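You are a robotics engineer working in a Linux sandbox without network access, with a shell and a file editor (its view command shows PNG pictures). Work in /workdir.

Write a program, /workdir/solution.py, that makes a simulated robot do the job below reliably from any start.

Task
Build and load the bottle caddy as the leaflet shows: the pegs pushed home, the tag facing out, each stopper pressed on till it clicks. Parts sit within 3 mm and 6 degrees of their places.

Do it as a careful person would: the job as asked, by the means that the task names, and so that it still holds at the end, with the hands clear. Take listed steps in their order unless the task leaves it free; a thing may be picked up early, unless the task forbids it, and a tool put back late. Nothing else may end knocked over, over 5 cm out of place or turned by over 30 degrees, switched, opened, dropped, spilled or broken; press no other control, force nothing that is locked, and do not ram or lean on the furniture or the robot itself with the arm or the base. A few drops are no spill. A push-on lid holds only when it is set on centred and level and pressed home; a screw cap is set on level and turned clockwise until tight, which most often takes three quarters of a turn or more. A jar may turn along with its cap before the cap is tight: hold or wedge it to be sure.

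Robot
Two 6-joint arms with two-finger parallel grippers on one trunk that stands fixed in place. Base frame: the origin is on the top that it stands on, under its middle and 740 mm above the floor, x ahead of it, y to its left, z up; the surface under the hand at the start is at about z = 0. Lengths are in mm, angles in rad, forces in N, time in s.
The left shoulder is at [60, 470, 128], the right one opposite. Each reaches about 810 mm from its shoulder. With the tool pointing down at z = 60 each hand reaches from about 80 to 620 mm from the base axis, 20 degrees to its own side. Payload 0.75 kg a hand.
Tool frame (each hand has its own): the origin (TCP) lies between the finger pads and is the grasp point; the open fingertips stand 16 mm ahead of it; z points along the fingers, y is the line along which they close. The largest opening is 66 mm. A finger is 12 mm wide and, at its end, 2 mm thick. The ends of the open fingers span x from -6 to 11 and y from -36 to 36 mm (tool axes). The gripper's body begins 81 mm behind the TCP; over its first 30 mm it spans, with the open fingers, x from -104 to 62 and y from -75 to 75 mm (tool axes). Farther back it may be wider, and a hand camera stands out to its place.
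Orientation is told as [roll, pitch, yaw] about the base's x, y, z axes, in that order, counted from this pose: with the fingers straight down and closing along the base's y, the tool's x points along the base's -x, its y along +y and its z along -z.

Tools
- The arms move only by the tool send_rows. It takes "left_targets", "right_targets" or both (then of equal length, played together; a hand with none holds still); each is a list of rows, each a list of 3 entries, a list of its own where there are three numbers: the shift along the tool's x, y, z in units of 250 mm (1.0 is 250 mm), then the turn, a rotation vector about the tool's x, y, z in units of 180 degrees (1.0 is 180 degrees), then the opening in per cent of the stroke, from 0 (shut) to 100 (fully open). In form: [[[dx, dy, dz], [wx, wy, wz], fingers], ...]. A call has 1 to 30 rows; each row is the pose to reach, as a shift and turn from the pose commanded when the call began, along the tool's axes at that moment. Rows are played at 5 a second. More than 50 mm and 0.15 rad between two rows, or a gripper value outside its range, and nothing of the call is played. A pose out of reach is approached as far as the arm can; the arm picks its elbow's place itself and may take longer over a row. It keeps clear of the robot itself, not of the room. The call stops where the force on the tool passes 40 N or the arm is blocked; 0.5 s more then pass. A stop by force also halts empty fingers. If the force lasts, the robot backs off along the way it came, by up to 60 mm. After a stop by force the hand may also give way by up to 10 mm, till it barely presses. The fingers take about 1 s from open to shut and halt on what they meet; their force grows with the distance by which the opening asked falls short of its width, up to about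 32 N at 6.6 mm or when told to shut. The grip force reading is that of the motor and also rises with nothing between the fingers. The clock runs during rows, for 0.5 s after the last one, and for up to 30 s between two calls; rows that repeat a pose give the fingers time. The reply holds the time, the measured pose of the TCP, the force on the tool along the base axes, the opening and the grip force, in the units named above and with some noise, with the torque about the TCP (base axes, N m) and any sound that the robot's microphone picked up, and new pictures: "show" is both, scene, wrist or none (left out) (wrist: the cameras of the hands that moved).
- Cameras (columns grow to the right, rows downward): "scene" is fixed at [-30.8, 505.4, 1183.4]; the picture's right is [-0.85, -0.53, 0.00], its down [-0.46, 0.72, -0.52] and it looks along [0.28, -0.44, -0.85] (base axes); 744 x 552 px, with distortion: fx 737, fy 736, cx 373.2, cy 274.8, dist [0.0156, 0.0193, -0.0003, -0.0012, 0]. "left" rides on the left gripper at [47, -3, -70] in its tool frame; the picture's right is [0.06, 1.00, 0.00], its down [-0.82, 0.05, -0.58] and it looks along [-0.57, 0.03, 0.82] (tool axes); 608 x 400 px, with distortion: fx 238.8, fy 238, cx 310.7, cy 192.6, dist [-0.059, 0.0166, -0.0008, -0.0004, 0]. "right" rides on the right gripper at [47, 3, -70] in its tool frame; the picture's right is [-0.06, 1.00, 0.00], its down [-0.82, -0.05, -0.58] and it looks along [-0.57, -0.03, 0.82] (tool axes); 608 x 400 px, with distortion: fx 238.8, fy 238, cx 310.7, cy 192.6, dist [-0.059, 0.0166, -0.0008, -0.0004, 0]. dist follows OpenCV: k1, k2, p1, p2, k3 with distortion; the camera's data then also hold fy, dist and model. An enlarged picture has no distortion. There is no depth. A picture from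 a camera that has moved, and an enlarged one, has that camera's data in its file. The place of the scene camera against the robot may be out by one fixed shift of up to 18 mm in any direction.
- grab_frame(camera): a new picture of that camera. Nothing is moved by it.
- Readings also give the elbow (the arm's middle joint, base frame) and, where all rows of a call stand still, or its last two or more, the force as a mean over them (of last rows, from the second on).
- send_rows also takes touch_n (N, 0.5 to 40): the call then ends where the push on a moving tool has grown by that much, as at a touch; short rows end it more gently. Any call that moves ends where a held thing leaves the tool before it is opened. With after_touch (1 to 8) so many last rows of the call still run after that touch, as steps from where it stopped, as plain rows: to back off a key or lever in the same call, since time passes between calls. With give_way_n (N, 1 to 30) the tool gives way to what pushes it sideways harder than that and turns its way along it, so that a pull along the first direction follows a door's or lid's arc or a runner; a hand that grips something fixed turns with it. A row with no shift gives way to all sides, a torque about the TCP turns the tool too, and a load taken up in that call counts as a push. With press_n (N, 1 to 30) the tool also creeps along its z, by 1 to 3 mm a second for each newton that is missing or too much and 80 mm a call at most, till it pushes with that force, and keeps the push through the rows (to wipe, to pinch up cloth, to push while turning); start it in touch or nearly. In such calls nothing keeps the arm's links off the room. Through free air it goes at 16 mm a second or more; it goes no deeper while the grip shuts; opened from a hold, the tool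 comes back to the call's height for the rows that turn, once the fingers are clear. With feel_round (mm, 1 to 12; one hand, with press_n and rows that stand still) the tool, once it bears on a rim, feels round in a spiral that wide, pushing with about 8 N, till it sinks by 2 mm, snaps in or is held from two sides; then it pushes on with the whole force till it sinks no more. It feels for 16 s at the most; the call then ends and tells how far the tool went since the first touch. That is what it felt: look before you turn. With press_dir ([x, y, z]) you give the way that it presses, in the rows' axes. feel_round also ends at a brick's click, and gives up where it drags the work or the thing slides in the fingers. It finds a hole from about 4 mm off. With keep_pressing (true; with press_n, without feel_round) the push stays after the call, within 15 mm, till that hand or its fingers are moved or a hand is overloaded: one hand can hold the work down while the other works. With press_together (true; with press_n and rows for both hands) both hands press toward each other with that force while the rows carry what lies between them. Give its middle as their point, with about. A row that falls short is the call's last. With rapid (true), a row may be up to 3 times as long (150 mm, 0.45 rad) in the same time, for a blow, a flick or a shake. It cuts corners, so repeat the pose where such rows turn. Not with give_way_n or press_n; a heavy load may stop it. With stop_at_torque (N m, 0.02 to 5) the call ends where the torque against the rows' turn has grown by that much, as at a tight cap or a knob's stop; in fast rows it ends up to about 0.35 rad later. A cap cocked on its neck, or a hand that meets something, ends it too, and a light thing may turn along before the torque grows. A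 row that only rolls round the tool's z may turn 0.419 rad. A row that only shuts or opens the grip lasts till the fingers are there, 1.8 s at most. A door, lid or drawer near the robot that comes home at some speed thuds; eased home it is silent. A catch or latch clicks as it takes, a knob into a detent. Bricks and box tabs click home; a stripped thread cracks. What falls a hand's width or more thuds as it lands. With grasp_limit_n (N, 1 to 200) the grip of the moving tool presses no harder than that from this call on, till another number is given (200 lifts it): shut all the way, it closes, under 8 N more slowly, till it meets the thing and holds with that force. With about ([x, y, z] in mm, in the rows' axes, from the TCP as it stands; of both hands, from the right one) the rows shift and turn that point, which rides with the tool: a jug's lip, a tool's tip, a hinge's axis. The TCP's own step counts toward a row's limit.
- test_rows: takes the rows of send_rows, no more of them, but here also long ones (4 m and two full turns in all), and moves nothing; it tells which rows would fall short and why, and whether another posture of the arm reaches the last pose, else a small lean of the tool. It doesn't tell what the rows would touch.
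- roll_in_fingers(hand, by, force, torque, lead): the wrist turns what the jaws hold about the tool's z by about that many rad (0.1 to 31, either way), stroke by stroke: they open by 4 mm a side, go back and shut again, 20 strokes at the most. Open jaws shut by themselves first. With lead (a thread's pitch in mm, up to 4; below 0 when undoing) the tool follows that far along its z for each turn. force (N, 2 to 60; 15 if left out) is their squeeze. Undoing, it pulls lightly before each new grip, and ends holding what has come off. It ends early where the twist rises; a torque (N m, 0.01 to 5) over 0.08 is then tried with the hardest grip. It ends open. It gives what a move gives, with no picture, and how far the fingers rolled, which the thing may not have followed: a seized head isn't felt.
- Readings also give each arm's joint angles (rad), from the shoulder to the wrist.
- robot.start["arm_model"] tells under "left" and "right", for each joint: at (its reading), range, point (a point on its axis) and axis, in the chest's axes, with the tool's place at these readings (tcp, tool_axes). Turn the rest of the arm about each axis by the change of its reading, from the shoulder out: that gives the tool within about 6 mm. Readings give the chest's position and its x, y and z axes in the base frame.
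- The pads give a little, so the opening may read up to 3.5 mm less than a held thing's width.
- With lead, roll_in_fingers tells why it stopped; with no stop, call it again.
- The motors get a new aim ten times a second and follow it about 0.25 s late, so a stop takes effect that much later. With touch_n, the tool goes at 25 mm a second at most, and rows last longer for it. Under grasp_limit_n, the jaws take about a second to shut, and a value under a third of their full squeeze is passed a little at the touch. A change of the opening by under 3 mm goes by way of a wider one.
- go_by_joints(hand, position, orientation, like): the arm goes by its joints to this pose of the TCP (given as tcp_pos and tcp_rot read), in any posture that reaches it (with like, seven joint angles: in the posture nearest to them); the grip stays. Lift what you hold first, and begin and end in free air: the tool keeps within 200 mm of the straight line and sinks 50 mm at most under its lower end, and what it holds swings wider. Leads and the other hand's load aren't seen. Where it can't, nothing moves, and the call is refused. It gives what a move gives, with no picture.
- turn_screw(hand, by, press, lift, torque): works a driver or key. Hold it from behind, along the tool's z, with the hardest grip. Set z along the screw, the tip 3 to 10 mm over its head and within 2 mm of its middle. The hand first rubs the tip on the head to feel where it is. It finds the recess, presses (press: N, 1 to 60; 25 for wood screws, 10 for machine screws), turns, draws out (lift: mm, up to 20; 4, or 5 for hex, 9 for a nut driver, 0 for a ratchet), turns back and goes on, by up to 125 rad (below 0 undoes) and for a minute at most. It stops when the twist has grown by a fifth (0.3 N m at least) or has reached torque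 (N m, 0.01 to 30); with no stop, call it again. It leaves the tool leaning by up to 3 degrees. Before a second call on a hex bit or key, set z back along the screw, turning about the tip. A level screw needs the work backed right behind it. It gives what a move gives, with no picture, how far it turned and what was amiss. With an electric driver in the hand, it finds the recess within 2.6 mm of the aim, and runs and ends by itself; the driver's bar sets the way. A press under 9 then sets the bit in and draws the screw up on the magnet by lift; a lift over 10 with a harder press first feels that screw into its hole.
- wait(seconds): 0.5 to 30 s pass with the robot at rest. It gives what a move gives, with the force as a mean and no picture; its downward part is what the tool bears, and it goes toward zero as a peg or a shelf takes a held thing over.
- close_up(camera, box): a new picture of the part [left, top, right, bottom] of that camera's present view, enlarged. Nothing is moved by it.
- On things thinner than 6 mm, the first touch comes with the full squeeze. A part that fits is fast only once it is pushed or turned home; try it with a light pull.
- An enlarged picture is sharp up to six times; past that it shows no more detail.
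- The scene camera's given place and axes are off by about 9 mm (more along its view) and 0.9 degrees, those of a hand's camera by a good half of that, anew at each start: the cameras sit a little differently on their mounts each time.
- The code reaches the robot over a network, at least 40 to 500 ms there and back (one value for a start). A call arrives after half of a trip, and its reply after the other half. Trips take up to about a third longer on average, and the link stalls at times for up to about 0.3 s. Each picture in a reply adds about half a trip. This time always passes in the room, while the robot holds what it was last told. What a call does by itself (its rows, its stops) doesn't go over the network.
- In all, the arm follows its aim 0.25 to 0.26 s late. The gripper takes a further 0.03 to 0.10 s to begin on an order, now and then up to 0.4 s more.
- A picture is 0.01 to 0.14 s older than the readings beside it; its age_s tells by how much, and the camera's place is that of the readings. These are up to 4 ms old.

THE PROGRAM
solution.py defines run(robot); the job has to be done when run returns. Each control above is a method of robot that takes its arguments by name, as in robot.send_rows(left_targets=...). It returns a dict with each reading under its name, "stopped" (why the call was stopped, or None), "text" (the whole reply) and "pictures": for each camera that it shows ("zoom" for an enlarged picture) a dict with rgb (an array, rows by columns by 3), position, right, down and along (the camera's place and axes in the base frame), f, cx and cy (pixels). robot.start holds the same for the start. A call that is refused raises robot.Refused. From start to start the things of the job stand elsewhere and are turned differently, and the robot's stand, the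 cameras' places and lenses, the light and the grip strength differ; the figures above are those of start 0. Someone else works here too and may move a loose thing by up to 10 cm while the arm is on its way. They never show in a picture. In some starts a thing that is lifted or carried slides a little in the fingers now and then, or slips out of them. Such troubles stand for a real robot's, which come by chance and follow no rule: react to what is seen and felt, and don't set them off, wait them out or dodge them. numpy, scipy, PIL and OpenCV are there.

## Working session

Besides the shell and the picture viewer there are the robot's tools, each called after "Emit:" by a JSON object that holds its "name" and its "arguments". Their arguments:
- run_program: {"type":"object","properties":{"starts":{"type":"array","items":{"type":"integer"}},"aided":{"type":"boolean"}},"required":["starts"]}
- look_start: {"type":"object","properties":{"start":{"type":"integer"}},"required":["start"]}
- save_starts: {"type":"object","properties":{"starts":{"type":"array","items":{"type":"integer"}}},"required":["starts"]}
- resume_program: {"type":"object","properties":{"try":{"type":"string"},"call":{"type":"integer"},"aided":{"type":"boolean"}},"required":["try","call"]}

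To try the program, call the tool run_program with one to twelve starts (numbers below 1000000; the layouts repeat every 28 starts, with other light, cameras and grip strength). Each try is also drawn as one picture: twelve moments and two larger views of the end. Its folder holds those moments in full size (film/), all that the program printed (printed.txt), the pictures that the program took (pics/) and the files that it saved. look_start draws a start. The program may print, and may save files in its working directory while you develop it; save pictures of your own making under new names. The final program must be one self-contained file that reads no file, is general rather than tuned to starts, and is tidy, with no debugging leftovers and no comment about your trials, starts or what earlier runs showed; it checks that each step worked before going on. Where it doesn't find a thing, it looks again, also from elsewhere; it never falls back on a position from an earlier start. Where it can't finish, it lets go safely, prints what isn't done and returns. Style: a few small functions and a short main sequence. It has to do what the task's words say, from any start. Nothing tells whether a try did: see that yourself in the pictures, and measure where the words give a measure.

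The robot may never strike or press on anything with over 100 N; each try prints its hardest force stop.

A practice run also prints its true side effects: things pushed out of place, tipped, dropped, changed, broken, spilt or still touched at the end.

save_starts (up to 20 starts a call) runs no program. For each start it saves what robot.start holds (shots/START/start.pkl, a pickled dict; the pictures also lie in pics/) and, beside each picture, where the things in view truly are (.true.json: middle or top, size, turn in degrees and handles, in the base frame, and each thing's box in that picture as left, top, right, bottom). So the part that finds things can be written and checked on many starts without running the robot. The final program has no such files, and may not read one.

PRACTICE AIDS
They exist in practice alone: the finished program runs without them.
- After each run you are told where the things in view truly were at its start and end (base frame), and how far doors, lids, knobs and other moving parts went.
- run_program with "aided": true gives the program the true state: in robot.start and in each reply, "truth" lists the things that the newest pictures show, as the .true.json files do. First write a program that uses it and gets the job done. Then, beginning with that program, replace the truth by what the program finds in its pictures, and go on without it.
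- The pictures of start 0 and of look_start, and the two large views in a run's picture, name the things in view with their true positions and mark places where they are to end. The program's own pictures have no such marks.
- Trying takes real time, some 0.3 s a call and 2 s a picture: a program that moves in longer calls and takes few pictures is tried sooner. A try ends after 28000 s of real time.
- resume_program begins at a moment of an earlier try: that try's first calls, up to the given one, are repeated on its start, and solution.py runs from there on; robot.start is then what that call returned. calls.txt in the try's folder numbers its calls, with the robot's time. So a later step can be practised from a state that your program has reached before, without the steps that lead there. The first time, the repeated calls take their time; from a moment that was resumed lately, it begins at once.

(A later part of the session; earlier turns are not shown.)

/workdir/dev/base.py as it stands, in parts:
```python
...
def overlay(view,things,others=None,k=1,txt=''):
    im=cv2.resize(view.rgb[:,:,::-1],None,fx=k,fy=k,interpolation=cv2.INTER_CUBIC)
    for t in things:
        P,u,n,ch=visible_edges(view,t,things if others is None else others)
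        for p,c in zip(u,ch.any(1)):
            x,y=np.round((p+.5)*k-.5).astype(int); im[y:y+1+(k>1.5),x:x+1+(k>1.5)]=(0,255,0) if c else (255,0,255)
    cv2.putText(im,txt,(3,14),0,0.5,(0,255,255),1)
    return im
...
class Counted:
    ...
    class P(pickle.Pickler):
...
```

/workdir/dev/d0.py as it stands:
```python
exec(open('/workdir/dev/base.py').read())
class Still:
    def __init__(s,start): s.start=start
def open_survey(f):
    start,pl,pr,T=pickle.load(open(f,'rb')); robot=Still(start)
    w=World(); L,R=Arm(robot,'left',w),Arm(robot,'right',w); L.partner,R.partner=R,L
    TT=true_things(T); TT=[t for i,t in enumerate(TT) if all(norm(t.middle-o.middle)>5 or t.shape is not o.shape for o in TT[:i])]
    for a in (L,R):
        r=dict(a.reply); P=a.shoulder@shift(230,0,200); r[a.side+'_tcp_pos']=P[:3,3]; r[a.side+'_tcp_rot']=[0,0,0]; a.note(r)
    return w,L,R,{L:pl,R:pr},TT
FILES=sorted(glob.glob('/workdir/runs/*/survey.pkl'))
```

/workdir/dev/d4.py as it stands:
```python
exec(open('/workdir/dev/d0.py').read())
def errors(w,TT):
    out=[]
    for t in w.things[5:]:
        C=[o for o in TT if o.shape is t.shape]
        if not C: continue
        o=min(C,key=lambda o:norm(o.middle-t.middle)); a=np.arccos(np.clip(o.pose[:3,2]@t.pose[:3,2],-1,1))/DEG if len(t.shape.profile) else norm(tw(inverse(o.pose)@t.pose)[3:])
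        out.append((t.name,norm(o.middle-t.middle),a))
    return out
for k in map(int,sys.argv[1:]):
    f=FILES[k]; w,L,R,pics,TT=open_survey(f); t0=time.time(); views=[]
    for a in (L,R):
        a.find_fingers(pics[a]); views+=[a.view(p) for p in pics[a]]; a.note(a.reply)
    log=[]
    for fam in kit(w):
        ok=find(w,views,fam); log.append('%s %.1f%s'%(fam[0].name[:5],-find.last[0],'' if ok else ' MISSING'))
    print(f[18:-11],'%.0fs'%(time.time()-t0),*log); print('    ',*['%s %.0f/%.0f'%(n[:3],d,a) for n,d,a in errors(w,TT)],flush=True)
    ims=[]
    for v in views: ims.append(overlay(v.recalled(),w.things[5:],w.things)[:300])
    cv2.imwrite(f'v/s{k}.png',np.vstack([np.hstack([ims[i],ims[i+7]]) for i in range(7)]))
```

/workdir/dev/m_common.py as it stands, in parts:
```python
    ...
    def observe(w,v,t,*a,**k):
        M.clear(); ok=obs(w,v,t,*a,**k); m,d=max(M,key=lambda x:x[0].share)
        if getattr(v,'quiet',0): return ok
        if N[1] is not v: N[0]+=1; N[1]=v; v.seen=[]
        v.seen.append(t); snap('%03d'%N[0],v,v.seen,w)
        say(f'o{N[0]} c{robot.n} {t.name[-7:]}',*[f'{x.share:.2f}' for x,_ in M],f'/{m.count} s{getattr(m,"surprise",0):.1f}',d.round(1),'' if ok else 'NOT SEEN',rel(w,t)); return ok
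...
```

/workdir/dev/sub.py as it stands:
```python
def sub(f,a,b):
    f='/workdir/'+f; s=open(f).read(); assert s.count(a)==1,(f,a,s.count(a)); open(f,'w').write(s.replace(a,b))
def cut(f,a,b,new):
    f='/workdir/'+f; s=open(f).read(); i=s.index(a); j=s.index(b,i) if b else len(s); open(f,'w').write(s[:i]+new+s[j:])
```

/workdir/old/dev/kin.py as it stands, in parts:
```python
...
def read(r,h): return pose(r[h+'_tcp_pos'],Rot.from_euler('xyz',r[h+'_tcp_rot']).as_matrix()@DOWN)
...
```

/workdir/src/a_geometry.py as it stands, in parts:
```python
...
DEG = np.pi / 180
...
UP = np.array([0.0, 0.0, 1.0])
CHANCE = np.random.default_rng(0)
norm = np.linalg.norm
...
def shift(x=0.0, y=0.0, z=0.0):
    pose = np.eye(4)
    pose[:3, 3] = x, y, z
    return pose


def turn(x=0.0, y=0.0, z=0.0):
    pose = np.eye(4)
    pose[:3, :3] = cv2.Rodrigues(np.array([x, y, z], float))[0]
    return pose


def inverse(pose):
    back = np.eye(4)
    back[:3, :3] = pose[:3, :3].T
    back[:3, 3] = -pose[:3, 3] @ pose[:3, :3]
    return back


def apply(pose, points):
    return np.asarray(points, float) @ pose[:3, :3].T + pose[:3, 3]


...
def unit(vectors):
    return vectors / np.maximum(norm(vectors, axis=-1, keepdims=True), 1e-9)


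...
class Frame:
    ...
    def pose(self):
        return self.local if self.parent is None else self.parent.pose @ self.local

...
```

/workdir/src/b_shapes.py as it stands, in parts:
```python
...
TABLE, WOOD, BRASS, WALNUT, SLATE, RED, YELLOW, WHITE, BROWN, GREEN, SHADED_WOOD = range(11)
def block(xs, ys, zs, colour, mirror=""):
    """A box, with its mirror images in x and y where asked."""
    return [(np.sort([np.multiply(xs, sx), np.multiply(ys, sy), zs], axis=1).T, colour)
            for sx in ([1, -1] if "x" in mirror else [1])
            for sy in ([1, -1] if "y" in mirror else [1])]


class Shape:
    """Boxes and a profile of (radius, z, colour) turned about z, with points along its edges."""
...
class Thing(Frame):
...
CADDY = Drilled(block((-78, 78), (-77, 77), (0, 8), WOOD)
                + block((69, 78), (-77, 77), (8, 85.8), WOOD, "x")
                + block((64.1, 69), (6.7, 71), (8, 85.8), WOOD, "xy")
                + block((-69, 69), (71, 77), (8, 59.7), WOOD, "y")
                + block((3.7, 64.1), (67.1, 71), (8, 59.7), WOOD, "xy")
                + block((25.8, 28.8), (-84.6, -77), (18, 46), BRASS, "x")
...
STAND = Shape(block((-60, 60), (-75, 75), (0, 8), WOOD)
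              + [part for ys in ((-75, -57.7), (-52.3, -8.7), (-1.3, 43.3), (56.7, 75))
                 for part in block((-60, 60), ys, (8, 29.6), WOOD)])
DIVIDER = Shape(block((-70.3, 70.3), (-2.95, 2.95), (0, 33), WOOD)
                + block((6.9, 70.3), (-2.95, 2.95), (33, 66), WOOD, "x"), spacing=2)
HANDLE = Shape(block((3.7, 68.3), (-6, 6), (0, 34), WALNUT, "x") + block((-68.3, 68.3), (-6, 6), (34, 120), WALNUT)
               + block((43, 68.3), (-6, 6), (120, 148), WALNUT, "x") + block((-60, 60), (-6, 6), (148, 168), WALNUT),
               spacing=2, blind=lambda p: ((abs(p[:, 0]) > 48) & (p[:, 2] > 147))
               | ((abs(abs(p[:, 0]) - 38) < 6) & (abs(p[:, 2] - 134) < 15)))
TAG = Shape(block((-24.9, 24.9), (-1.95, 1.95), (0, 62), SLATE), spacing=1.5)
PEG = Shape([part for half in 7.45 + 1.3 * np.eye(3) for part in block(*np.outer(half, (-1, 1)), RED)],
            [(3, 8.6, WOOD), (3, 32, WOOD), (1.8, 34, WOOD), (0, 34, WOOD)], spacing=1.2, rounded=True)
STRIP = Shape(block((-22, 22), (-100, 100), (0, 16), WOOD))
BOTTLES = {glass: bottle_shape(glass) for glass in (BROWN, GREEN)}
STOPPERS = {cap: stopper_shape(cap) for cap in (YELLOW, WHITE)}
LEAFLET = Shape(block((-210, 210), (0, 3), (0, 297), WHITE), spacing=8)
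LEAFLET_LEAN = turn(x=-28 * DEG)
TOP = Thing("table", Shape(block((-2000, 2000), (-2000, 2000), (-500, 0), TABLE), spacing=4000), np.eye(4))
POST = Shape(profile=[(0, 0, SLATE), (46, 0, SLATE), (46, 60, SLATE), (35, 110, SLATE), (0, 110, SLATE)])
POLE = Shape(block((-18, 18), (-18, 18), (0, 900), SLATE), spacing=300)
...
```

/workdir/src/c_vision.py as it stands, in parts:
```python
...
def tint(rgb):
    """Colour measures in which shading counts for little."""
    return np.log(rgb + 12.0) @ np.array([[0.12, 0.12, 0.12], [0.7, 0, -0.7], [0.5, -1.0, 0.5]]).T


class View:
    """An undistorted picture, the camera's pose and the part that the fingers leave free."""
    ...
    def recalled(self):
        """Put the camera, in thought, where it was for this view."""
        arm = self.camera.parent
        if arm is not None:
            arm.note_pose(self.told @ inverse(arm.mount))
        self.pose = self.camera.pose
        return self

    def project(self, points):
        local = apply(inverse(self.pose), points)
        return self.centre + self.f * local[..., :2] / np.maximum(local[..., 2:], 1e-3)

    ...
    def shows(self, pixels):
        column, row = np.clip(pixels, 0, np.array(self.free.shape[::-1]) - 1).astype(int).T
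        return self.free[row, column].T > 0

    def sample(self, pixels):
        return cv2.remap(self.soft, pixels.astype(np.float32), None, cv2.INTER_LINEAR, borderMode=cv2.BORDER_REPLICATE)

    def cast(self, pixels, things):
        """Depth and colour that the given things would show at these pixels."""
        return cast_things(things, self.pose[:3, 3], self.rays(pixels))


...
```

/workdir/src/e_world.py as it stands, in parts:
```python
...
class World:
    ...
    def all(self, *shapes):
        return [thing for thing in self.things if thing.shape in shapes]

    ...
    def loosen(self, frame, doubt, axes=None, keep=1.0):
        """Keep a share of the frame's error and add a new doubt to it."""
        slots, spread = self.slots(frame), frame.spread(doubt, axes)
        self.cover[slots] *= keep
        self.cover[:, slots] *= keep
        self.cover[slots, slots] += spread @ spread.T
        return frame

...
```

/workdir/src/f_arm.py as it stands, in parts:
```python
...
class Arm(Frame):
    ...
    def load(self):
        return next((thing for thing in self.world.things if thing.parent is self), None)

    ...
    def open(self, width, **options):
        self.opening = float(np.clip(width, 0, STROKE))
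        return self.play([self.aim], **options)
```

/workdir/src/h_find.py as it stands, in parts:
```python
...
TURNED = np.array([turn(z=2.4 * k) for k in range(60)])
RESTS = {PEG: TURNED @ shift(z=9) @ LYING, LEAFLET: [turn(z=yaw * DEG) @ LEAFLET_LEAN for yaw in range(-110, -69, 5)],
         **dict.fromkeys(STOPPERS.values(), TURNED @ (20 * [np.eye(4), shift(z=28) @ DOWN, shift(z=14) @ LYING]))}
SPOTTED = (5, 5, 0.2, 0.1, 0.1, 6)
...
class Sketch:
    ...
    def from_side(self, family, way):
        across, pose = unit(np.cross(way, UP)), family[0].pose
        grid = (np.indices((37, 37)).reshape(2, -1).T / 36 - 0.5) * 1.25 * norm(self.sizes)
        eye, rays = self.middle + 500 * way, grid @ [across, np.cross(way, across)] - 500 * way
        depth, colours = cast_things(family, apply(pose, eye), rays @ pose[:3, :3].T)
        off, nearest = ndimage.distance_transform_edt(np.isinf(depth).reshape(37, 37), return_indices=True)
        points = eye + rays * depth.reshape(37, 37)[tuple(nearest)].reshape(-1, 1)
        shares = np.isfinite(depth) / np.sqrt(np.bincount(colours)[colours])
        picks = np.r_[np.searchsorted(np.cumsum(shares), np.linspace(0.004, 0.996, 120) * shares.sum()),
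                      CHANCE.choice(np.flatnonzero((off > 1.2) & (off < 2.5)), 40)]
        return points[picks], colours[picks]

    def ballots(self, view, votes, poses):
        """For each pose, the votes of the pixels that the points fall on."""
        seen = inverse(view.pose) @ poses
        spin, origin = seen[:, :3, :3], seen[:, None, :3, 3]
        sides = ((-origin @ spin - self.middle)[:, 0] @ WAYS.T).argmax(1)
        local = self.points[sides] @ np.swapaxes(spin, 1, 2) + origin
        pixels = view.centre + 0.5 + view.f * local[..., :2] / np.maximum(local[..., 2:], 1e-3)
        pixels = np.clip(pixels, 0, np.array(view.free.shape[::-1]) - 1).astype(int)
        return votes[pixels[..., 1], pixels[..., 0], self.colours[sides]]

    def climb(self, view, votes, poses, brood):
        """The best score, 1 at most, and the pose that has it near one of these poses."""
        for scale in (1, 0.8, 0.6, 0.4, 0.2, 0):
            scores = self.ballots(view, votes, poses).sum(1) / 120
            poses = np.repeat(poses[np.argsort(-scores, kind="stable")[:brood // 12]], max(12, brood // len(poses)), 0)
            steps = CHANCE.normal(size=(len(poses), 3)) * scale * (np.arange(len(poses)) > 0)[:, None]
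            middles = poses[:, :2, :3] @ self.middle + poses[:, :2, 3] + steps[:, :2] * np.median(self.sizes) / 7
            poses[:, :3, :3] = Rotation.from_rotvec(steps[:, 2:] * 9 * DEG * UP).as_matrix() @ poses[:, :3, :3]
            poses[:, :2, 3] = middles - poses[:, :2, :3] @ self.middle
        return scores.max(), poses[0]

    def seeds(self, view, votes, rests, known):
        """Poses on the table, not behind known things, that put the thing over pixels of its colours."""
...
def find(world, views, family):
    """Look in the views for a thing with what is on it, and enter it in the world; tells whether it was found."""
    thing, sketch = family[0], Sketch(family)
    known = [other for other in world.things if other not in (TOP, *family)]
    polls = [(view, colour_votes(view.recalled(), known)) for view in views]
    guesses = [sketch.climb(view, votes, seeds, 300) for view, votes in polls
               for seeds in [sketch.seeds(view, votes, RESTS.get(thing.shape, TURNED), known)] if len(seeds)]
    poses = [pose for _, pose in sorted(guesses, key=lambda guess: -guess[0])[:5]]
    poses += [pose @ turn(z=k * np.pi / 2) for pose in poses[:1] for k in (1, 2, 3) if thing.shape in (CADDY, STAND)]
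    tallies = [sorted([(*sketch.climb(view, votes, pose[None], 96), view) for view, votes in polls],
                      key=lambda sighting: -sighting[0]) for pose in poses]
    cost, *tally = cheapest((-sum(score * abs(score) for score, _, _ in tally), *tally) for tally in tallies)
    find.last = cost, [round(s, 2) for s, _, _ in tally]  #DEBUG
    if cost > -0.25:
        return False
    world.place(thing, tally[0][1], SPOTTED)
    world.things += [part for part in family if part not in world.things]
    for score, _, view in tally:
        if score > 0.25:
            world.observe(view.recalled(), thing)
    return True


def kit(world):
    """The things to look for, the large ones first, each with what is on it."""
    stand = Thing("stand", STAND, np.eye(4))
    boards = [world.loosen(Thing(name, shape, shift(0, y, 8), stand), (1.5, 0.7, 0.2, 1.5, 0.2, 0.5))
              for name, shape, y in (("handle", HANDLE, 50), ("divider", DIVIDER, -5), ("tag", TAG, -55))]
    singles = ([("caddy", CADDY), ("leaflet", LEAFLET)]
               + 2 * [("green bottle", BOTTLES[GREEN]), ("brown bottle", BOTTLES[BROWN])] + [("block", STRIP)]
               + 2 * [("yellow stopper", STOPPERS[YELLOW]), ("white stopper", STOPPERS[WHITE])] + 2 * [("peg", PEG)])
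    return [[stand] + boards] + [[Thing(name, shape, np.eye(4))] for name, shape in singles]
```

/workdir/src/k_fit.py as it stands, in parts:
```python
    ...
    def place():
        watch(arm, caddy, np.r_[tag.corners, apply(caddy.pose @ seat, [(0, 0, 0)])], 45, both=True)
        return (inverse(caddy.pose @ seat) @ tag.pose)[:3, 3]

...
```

View /workdir/v/s6.png

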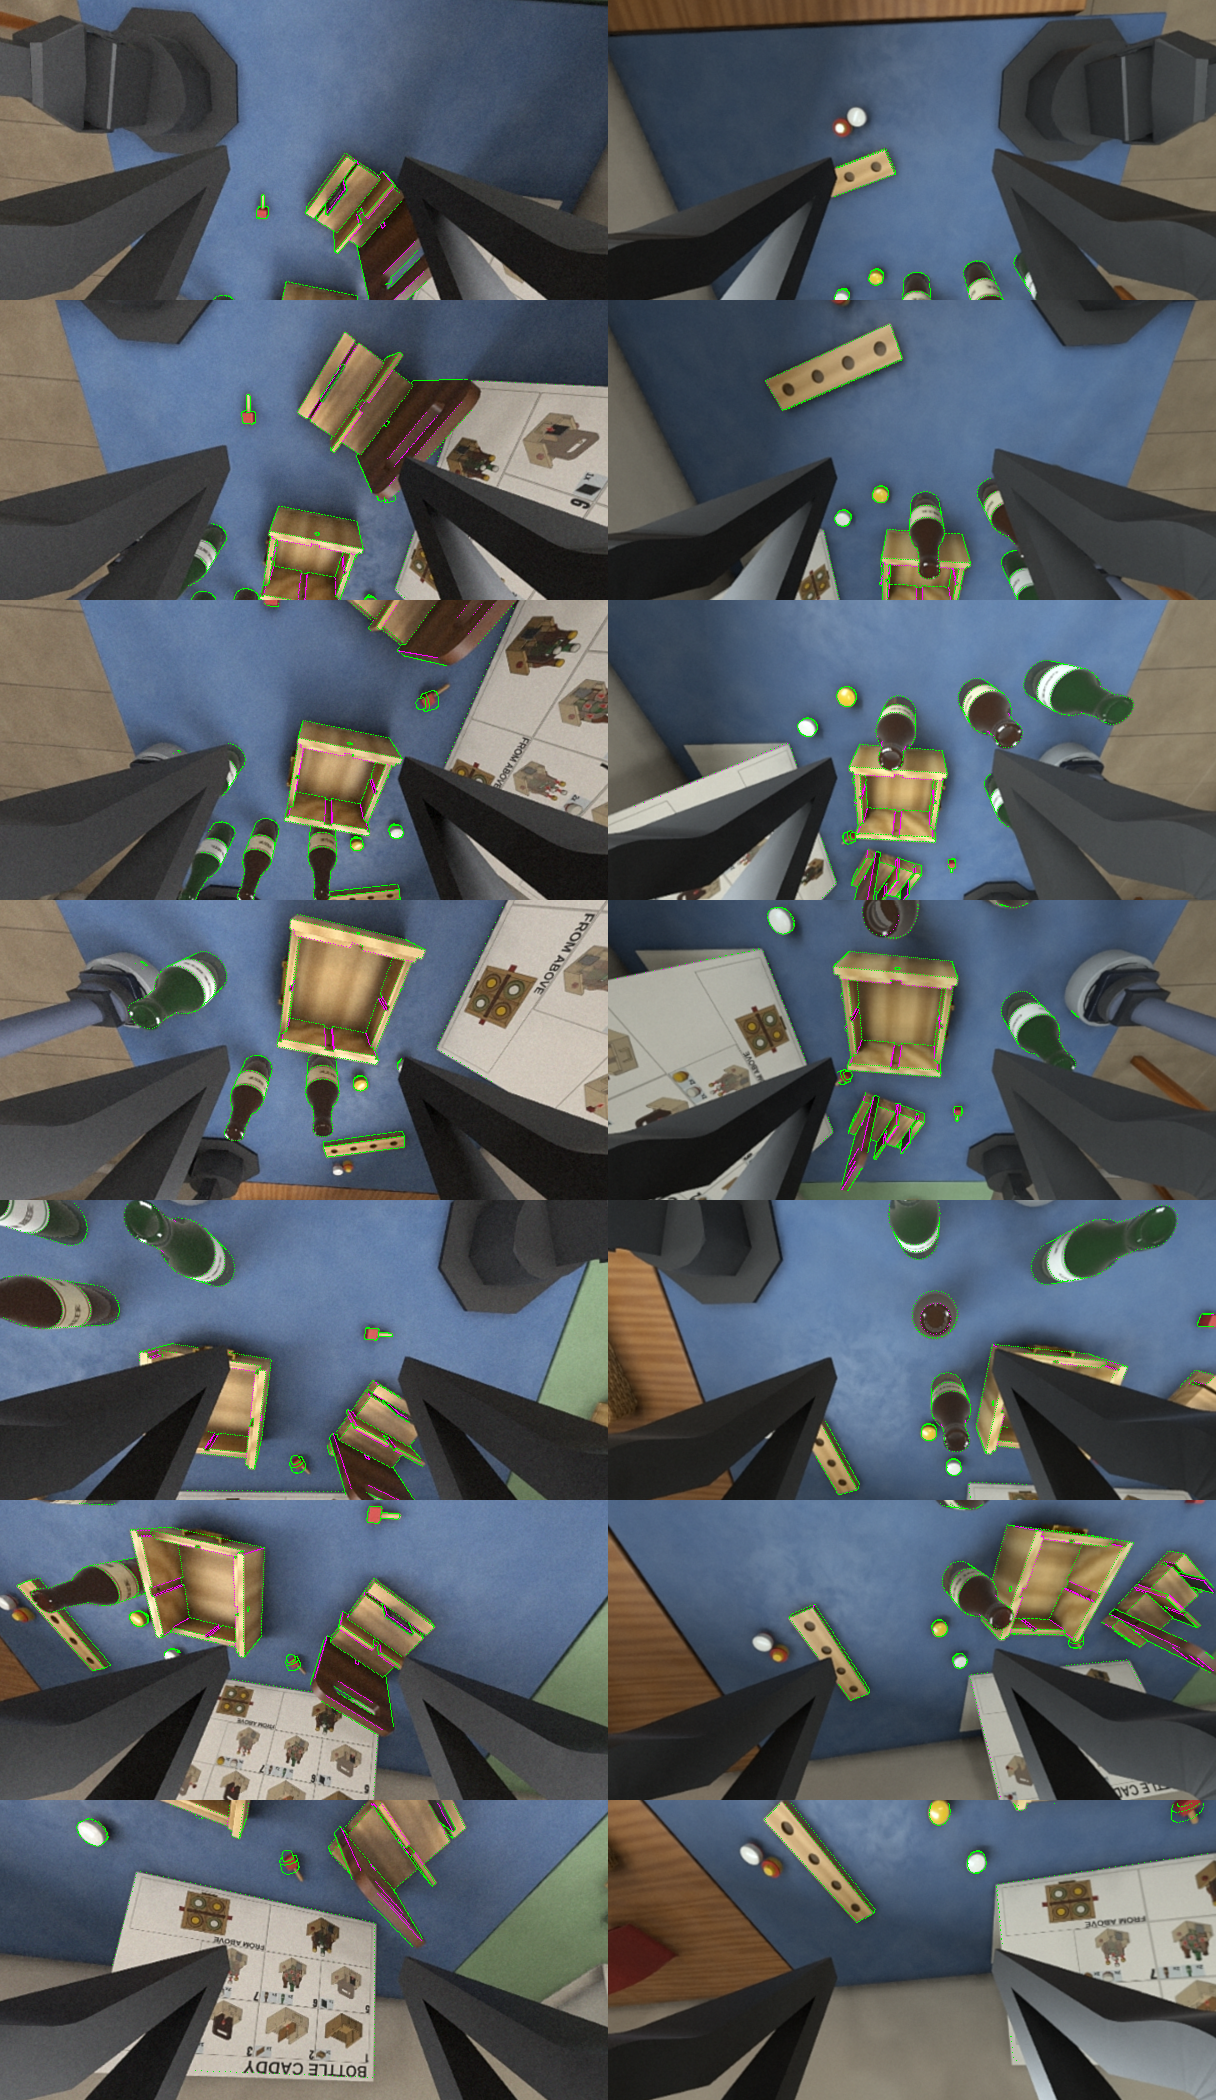

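```bash
cd /workdir && cat > dev/d6.py <<'E'
exec(open('/workdir/dev/d0.py').read())
out=pickle.load(open('/workdir/dev/cal.pkl','rb'))
k=6; w,L,R,pics,TT=open_survey(FILES[k]); P=pics[L]+pics[R]; ims=[]
leaf=[t for t in TT if t.shape is LEAFLET][0]
foot=Thing('f',Shape(block((-210,210),(0,140),(0,2),WHITE),spacing=8),leaf.pose@inverse(LEAFLET_LEAN))
for i in (3,10,9,12):
    v=View(P[i]); v.pose=out[14*k+i][4]; ims.append(overlay(v,w.things[1:5]+[leaf,foot])[:260])
cv2.imwrite('v/a.png',np.vstack([np.hstack(ims[:2]),np.hstack(ims[2:])]))
for k in range(18):
    w,L,R,pics,TT=open_survey(FILES[k]); P=pics[L]+pics[R]; c=[t for t in TT if t.shape is CADDY][0]; row=[]
    for flip in (0,1):
        ts=[]
        for i in range(14):
            v=View(P[i]); v.pose=out[14*k+i][4]; v.free=out[14*k+i][2]
            px=np.unique(v.project(apply(c.pose,CHANCE.uniform((-29,-85,15),(29,-77,46),(1500,3)))).round(),axis=0); px=px[v.shows(px)]
            px=px[v.cast(px,TT)[1]==BRASS]
            if len(px): ts.append(tint(v.sample(px[None]))[0])
        ts=np.concatenate(ts+[np.zeros((1,3))]); row+=[len(ts),np.percentile(ts[:,2],[10,50]).round(2)]
        c.local=c.local@turn(z=np.pi)
    print(FILES[k][18:-11],*row)
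E
rm -f v/a.png; python3 dev/d6.py
```

```text
start2 138 [0.01 0.03] 1424 [-0.02  0.  ]
start7 1272 [0.01 0.03] 770 [0.01 0.02]
start16 1232 [-0.    0.03] 314 [-0.02 -0.  ]
start3 585 [-0.02  0.01] 871 [-0.02  0.01]
start7 1263 [0.01 0.03] 764 [0.01 0.02]
start1 1338 [-0.05  0.  ] 1271 [0.01 0.05]
start13 1442 [-0.02  0.01] 194 [-0.03 -0.01]
start14 1070 [-0.    0.02] 1002 [-0.03  0.04]
start22 550 [-0.    0.02] 816 [-0.01  0.02]
start23 1045 [-0.03 -0.01] 1033 [-0.    0.03]
start29 1299 [-0.07 -0.  ] 1265 [0.   0.03]
start41 1232 [-0.02  0.  ] 199 [-0.02 -0.  ]
start42 1044 [-0.02  0.01] 895 [-0.08  0.01]
start51 1097 [0.01 0.03] 1043 [0.01 0.04]
start30 156 [0.02 0.03] 1420 [-0.02  0.01]
start49 1124 [0.02 0.05] 675 [-0.06 -0.  ]
start57 1272 [-0.06  0.01] 1284 [0.01 0.03]
start69 1274 [-0.01  0.02] 188 [-0.01  0.02]
```

View /workdir/v/a.png

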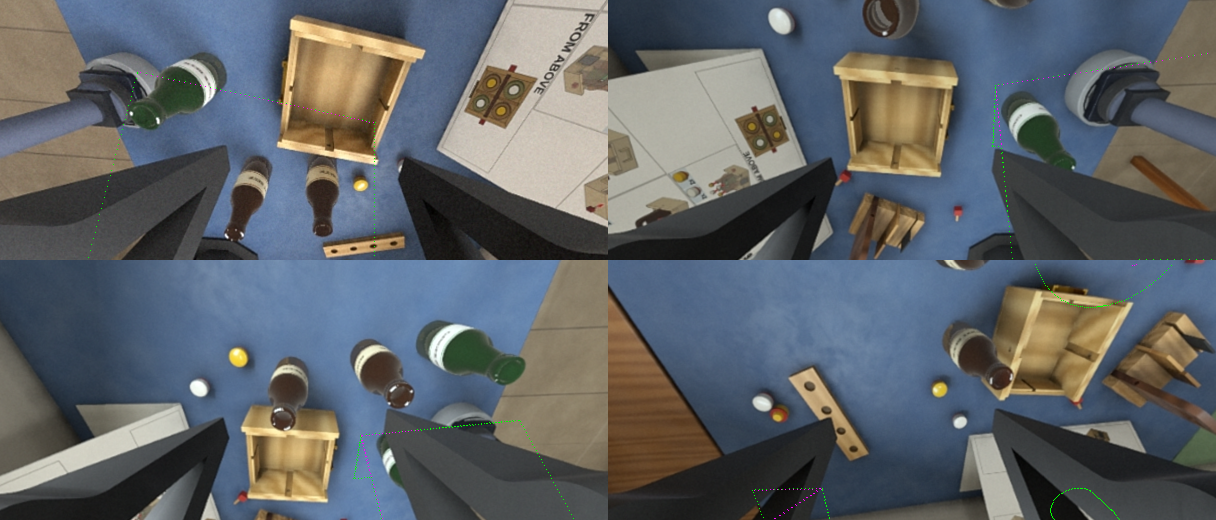

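```bash
cd /workdir && sed -i 's/P=pics\[L\]+pics\[R\]/P=pics[L][3:]+pics[L][:3]+pics[R][3:]+pics[R][:3]/' dev/d6.py; rm -f v/a.png; python3 dev/d6.py
```

```text
start2 138 [-0.21 -0.11] 1424 [-0.02  0.04]
start7 1272 [-0.29 -0.16] 770 [-0.06  0.  ]
start16 1232 [-0.28 -0.15] 314 [-0.01  0.02]
start3 585 [-0.31 -0.13] 871 [-0.06  0.01]
start7 1263 [-0.29 -0.16] 764 [-0.06  0.  ]
start1 1338 [-0.31 -0.21] 1271 [-0.05 -0.03]
start13 1442 [-0.3  -0.17] 194 [-0.03 -0.  ]
start14 1070 [-0.32 -0.18] 1002 [-0.06 -0.03]
start22 550 [-0.27 -0.09] 816 [-0.02  0.03]
start23 1045 [-0.3  -0.17] 1033 [-0.07 -0.03]
start29 1299 [-0.29 -0.2 ] 1265 [-0.07 -0.04]
start41 1232 [-0.29 -0.16] 199 [-0.02  0.  ]
start42 1044 [-0.28 -0.15] 895 [-0.09 -0.06]
start51 1097 [-0.3  -0.16] 1043 [-0.07 -0.01]
start30 156 [-0.2  -0.11] 1420 [0.   0.04]
start49 1124 [-0.25 -0.15] 675 [-0.06  0.03]
start57 1272 [-0.29 -0.19] 1284 [-0.07 -0.04]
start69 1274 [-0.29 -0.16] 188 [0.   0.02]
```

View /workdir/v/a.png

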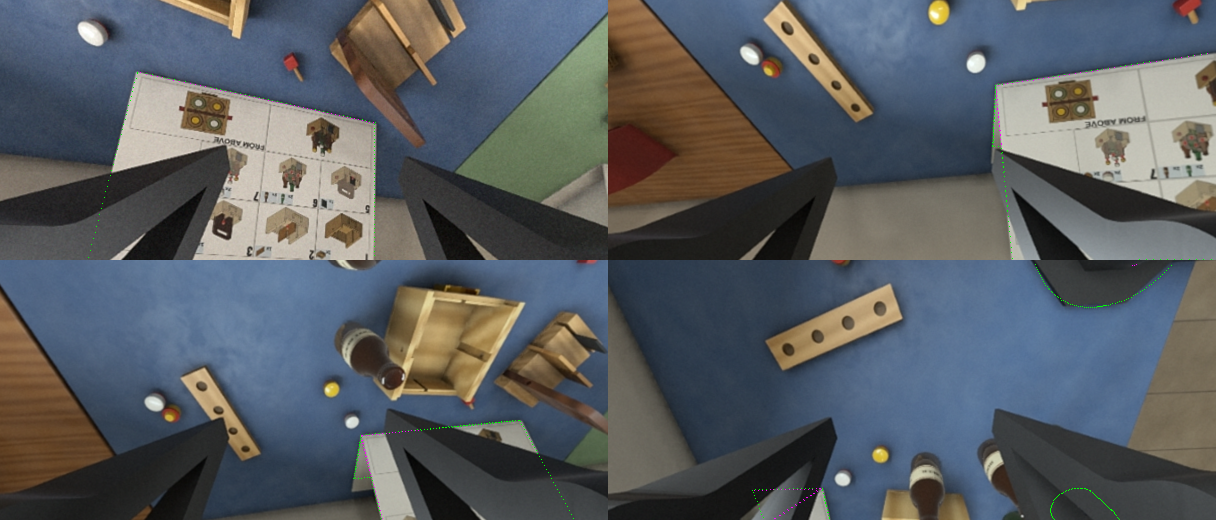

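```bash
cd /workdir && cat > /tmp/e.py <<'E'
exec(open('/workdir/dev/sub.py').read())
f='src/h_find.py'
sub('src/b_shapes.py','''LEAFLET_LEAN = turn(x=-28 * DEG)
''','''LEAFLET_FOOT = Shape(block((-210, 210), (0, 190), (0, 2), WHITE), spacing=8)
''')
sub('src/b_shapes.py','(46, 0, SLATE), (46, 60, SLATE), (35, 110, SLATE)','(50, 0, WHITE), (50, 45, WHITE), (35, 110, SLATE)')
sub('dev/base.py','LEAFLET_LEAN','turn(x=-28*DEG)')
sub(f,'LEAFLET: [turn(z=yaw * DEG) @ LEAFLET_LEAN for','LEAFLET_FOOT: [turn(z=yaw * DEG) for')
sub(f,'''.T / 36 - 0.5) * 1.25 * norm(self.sizes)''','''.T - 18) * cell''')
sub(f,'''        across, pose = unit(np.cross(way, UP)), family[0].pose
''','''        across, pose, cell = unit(np.cross(way, UP)), family[0].pose, norm(self.sizes) / 30 + 0.2
''')
sub(f,'(off > 1.2) & (off < 2.5)','abs(off - 1.6 - 3 / cell) < 0.7')
sub(f,'sum(score * abs(score) for','sum(score ** 3 for')
sub(f,'if cost > -0.25:','if cost > -0.05:')
sub(f,'''        if score > 0.25:
            world.observe(view.recalled(), thing)
''','''        for part in family if score > 0.2 else ():
            world.observe(view.recalled(), part)
''')
cut(f,'def kit',None,'''def kit(world):
    """The things to look for, the large ones first, each with what is on it."""
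    stand, foot = Thing("stand", STAND, np.eye(4)), Thing("leaflet", LEAFLET_FOOT, np.eye(4))
    boards = [world.loosen(Thing(name, shape, shift(0, y, 8), stand), (1.5, 0.7, 0.2, 1.5, 0.2, 0.5))
              for name, shape, y in (("handle", HANDLE, 50), ("divider", DIVIDER, -5), ("tag", TAG, -55))]
    small = (2 * [("green bottle", BOTTLES[GREEN]), ("brown bottle", BOTTLES[BROWN])] + [("block", STRIP)]
             + 2 * [("peg", PEG)] + 2 * [("white stopper", STOPPERS[WHITE])] + 2 * [("yellow stopper", STOPPERS[YELLOW])])
    return [[Thing("caddy", CADDY, np.eye(4))], [stand] + boards,
            [foot, Thing("leaflet", LEAFLET, turn(x=-28 * DEG), foot)],
            *([Thing(name, shape, np.eye(4))] for name, shape in small)]


def face_holder(world, views, caddy):
    """Of the caddy's four sides, take for the tag's the one on which the views show most brass."""
    def brass(pose):
        caddy.local, count = pose, 0
        for view in views:
            pixels = view.recalled().project(apply(pose, CADDY.points[CADDY.points[:, 1] < -78]))
            pixels = np.round(pixels[view.shows(pixels)]).astype(int)
            columns, rows = pixels[view.cast(pixels, world.things)[1] == BRASS].T
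            count += view.fits[0][rows, columns, BRASS].sum()
        face_holder.log.append(int(count))  #DEBUG
        return count

    face_holder.log = []  #DEBUG
    world.place(caddy, max([caddy.local @ turn(z=k * np.pi / 2) for k in range(4)], key=brass), SPOTTED)
''')
sub(f,'''    poses += [pose @ turn(z=k * np.pi / 2) for pose in poses[:1] for k in (1, 2, 3) if thing.shape in (CADDY, STAND)]
''','''    poses += [pose @ turn(z=k * np.pi / 2) for pose in poses[:1] for k in (1, 2, 3) if thing.shape is CADDY]
''')
sub('dev/d4.py',"    print(f[18","    face_holder(w,views,w.all(CADDY)[0]); log.append(face_holder.log)\n    print(f[18")
sub('dev/d4.py',"for n,d,a in errors(w,TT)]","for n,d,a in errors(w,TT) if d>8 or 4<a and n!='block']")
sub('dev/d4.py',"fam[0].name[:5]","fam[0].name[:2]")
E
python3 /tmp/e.py; python3 dev/d4.py 0 1 2 3 5 11 12 13 > /tmp/a & python3 dev/d4.py 6 7 8 9 10 14 15 16 17; wait; cat /tmp/a
```

```text
start13 27s ca 6.1 st 3.5 le 0.1 gr 3.8 br 4.1 gr 1.4 br 3.5 bl 4.8 pe 4.0 pe 3.1 wh 5.0 wh 1.4 ye 3.2 ye 0.7 [0, 0, 385, 0]
     lea 271/36
start14 25s ca 5.4 st 4.8 le 0.3 gr 4.5 br 5.7 gr 1.1 br 3.6 bl 2.1 pe 2.9 pe 2.2 wh 4.7 wh 3.4 ye 1.9 ye 1.7 [324, 0, 0, 0]
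    
start22 24s ca 5.6 st 3.3 le 0.1 gr 7.0 br 4.9 gr 1.0 br 3.8 bl 3.8 pe 3.6 pe 2.1 wh 5.3 wh 3.1 ye 2.8 ye 2.6 [94, 0, 0, 0]
    
start23 23s ca 7.4 st 3.3 le 0.0 MISSING gr 4.9 br 4.8 gr 2.6 br 1.8 bl 4.3 pe 3.4 pe 1.9 wh 4.7 wh 1.4 ye 3.5 ye 1.5 [182, 2, 0, 0]
    
start29 24s ca 6.7 st 2.7 le 0.6 gr 5.0 br 3.7 gr 1.0 br 2.7 bl 3.5 pe 2.8 pe 2.9 wh 6.2 wh 2.6 ye 2.9 ye 1.9 [381, 0, 0, 0]
     lea 244/48
start30 23s ca 5.5 st 2.7 le 0.6 gr 4.1 br 5.9 gr 1.6 br 0.6 bl 2.2 pe 1.5 pe 1.3 wh 4.3 wh 4.1 ye 1.9 ye 0.6 [42, 0, 0, 0]
    
start49 27s ca 5.8 st 2.9 le 0.2 gr 4.8 br 5.1 gr 1.1 br 2.2 bl 3.9 pe 2.9 pe 1.9 wh 6.2 wh 2.5 ye 2.1 ye 1.7 [363, 0, 0, 0]
     lea 334/32 bro 8/0 gre 9/0 bro 9/0 whi 9/0 yel 8/0
start57 27s ca 7.0 st 2.7 le 0.6 gr 5.2 br 4.5 gr 1.2 br 3.0 bl 3.9 pe 3.2 pe 3.3 wh 6.4 wh 2.6 ye 2.5 ye 2.4 [359, 0, 0, 0]
    
start69 28s ca 5.8 st 2.7 le 0.1 gr 4.2 br 5.0 gr 1.1 br 4.8 bl 5.0 pe 3.3 pe 2.7 wh 6.2 wh 2.3 ye 3.3 ye 1.2 [323, 0, 0, 0]
    
start2 21s ca 6.0 st 3.3 le 0.9 gr 3.2 br 5.2 gr 1.1 br 1.0 bl 2.2 pe 1.7 pe 1.0 wh 4.2 wh 3.9 ye 2.1 ye 0.2 [45, 0, 0, 0]
     lea 179/27 yel 211/0
start7 25s ca 6.8 st 3.7 le 0.1 gr 3.6 br 5.4 gr 0.9 br 4.4 bl 4.0 pe 3.8 pe 2.2 wh 3.5 wh 2.8 ye 3.9 ye 2.5 [314, 0, 0, 0]
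    
start16 22s ca 5.7 st 2.6 le 0.4 gr 1.0 br 5.0 gr 0.3 br 1.3 bl 3.7 pe 2.3 pe 2.1 wh 3.3 wh 3.4 ye 2.8 ye 2.5 [0, 0, 285, 0]
     lea 321/39 gre 336/0
start3 25s ca 6.9 st 3.4 le 0.0 MISSING gr 6.1 br 1.3 gr 1.0 br 0.9 bl 5.2 pe 2.5 pe 1.6 wh 5.9 wh 3.0 ye 3.7 ye 2.5 [116, 0, 0, 0]
    
start1 25s ca 7.4 st 2.7 le 0.7 gr 5.0 br 3.6 gr 1.2 br 2.5 bl 4.2 pe 3.9 pe 3.7 wh 6.4 wh 2.6 ye 2.9 ye 2.4 [422, 1, 0, 0]
     lea 105/33
start41 32s ca 5.5 st 2.3 le 0.1 gr 4.3 br 4.9 gr 1.7 br 4.4 bl 5.0 pe 2.6 pe 2.5 wh 5.2 wh 1.8 ye 2.8 ye 0.8 [0, 0, 305, 0]
     div 8/0 tag 8/1 lea 9/0
start42 28s ca 5.4 st 4.6 le 0.2 gr 4.4 br 4.5 gr 1.1 br 3.3 bl 2.7 pe 2.8 pe 2.0 wh 4.6 wh 4.1 ye 1.5 ye 1.1 [284, 0, 0, 2]
    
start51 27s ca 7.4 st 3.7 le 0.1 gr 5.0 br 5.5 gr 2.6 br 1.8 bl 3.7 pe 4.3 pe 2.5 wh 4.9 wh 1.0 ye 2.8 ye 1.4 [255, 1, 0, 0]
    
```

```bash
cd /workdir && cat > /tmp/e.py <<'E'
exec(open('/workdir/dev/sub.py').read())
f='src/h_find.py'
cut(f,'    def ballots','        seen = ','''    def scores(self, view, votes, poses):
        """For each pose, the mean vote of the pixels that the points fall on."""
''')
sub(f,'self.colours[sides]]','self.colours[sides]].sum(1) / 120')
cut(f,'    def climb','            steps =','''    def climb(self, polls, poses):
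        """The pose near one of these that suits the views' votes best, and how well it does."""
        for scale in (1, 0.8, 0.6, 0.4, 0.3, 0.15, 0):
            merits = sum(self.scores(view, votes, poses) ** 3 for view, votes in polls)
            poses = np.resize(poses[np.argsort(-merits)[:20]], (300, 4, 4))
''')
sub(f,'return scores.max(), poses[0]','return poses[0], merits.max()')
cut(f,'    guesses = ','    return True','''    seeds = [sketch.seeds(view, votes, RESTS.get(thing.shape, TURNED), known) for view, votes in polls]
    guesses = [sketch.climb([poll], poses)[0] for poll, poses in zip(polls, seeds) if len(poses)]
    pose, merit = sketch.climb(polls, np.array(guesses)) if guesses else (None, 0)
    scores = np.array([sketch.scores(view, votes, pose[None])[0] for view, votes in polls])
    find.last = -merit, scores  #DEBUG
    if merit < 0.02:
        return False
    world.place(thing, pose, SPOTTED)
    world.things += [part for part in family if part not in world.things]
    for k, part in itertools.product(np.argsort(-scores)[:(scores > 0.1).sum()], family):
        world.observe(views[k].recalled(), part)
''')
sub(f,'[[Thing("caddy", CADDY, np.eye(4))], [stand] + boards,','[[stand] + boards, [Thing("caddy", CADDY, np.eye(4))],')
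E
python3 /tmp/e.py; python3 dev/d4.py 0 1 2 3 5 11 12 13 > /tmp/a & python3 dev/d4.py 6 7 8 9 10 14 15 16 17; wait; cat /tmp/a
```

```text
start13 31s st 1.6 ca 4.4 le 0.1 gr 3.4 br 3.5 gr 1.3 br 3.0 bl 4.1 pe 3.2 pe 2.3 wh 4.2 wh 1.2 ye 2.4 ye 0.6 [0, 0, 399, 0]
    
start14 25s st 2.1 ca 4.5 le 0.2 gr 3.8 br 4.6 gr 1.0 br 3.0 bl 1.7 pe 2.0 pe 1.9 wh 4.2 wh 2.9 ye 1.5 ye 1.5 [334, 0, 0, 0]
    
start22 23s st 0.9 ca 5.9 le 0.0 gr 6.2 br 4.1 gr 0.9 br 3.3 bl 3.2 pe 3.1 pe 1.8 wh 4.7 wh 2.4 ye 2.2 ye 1.9 [93, 0, 0, 0]
    
start23 22s st 2.1 ca 6.9 le 0.0 gr 4.3 br 4.6 gr 2.3 br 1.6 bl 3.4 pe 2.7 pe 1.7 wh 4.1 wh 1.2 ye 2.6 ye 1.3 [168, 2, 0, 0]
    
start29 24s st 1.2 ca 6.2 le 0.4 gr 4.0 br 3.3 gr 1.0 br 2.2 bl 2.8 pe 2.3 pe 2.4 wh 5.1 wh 2.1 ye 2.4 ye 1.6 [339, 0, 0, 0]
    
start30 28s st 1.0 ca 4.4 le 0.3 gr 3.2 br 4.5 gr 1.4 br 0.5 bl 1.9 pe 1.4 pe 1.3 wh 3.5 wh 3.4 ye 1.5 ye 0.0 MISSING [45, 0, 0, 0]
     lea 306/43
start49 31s st 0.7 ca 2.6 le 0.1 gr 4.0 br 4.3 gr 1.0 br 1.8 bl 3.2 pe 2.3 pe 1.6 wh 5.1 wh 2.4 ye 1.6 ye 1.2 [389, 0, 0, 0]
     lea 25/0 bro 8/0 gre 9/0 bro 9/0 whi 9/0 yel 8/0
start57 30s st 1.0 ca 6.5 le 0.5 gr 4.3 br 3.7 gr 1.1 br 2.6 bl 3.2 pe 2.9 pe 2.8 wh 5.5 wh 2.2 ye 2.0 ye 1.7 [350, 0, 0, 0]
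    
start69 35s st 1.2 ca 4.8 le 0.1 gr 3.5 br 4.2 gr 1.0 br 4.1 bl 4.7 pe 2.8 pe 2.1 wh 4.7 wh 1.6 ye 2.6 ye 0.8 [288, 0, 0, 0]
    
start2 28s st 1.1 ca 5.4 le 0.4 gr 2.3 br 4.4 gr 0.9 br 0.8 bl 1.9 pe 1.5 pe 0.9 wh 3.8 wh 3.6 ye 1.8 ye 1.3 [41, 0, 0, 0]
    
start7 31s st 1.2 ca 5.8 le 0.1 gr 2.9 br 4.6 gr 0.7 br 3.6 bl 3.4 pe 3.0 pe 1.5 wh 3.1 wh 2.3 ye 2.6 ye 1.7 [299, 0, 0, 0]
    
start16 27s st 1.0 ca 5.5 le 0.2 gr 0.8 br 4.2 gr 0.3 br 1.0 bl 3.3 pe 1.8 pe 1.4 wh 3.1 wh 2.9 ye 2.2 ye 2.1 [280, 0, 0, 0]
     gre 337/0
start3 23s st 1.3 ca 6.5 le 0.0 gr 5.5 br 1.1 gr 0.8 br 0.8 bl 4.7 pe 2.1 pe 1.3 wh 4.8 wh 2.7 ye 2.7 ye 1.9 [117, 0, 0, 0]
    
start1 23s st 1.1 ca 6.3 le 0.5 gr 4.2 br 3.4 gr 1.1 br 2.1 bl 3.7 pe 3.4 pe 3.1 wh 5.6 wh 2.1 ye 2.1 ye 2.0 [395, 1, 0, 0]
    
start41 28s st 1.0 ca 5.0 le 0.1 gr 3.6 br 4.1 gr 1.5 br 3.5 bl 4.4 pe 2.2 pe 2.1 wh 4.1 wh 1.5 ye 1.8 ye 0.5 [0, 0, 313, 0]
    
start42 28s st 1.9 ca 4.7 le 0.2 gr 3.8 br 3.8 gr 1.0 br 2.7 bl 2.1 pe 2.0 pe 1.8 wh 3.9 wh 3.6 ye 1.3 ye 1.0 [273, 0, 0, 2]
    
start51 28s st 2.3 ca 6.8 le 0.0 gr 4.1 br 4.3 gr 2.3 br 1.6 bl 3.0 pe 3.9 pe 2.0 wh 4.2 wh 0.7 ye 2.1 ye 1.1 [254, 1, 0, 0]
    
```

```bash
cd /workdir && python3 -c "
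import cv2,numpy as np
a=cv2.imread('v/s2.png'); b=cv2.imread('v/s14.png')
cv2.imwrite('v/a.png',cv2.resize(np.hstack([a,b]),None,fx=.6,fy=.6,interpolation=cv2.INTER_AREA))"
```

```text
(no output)
```

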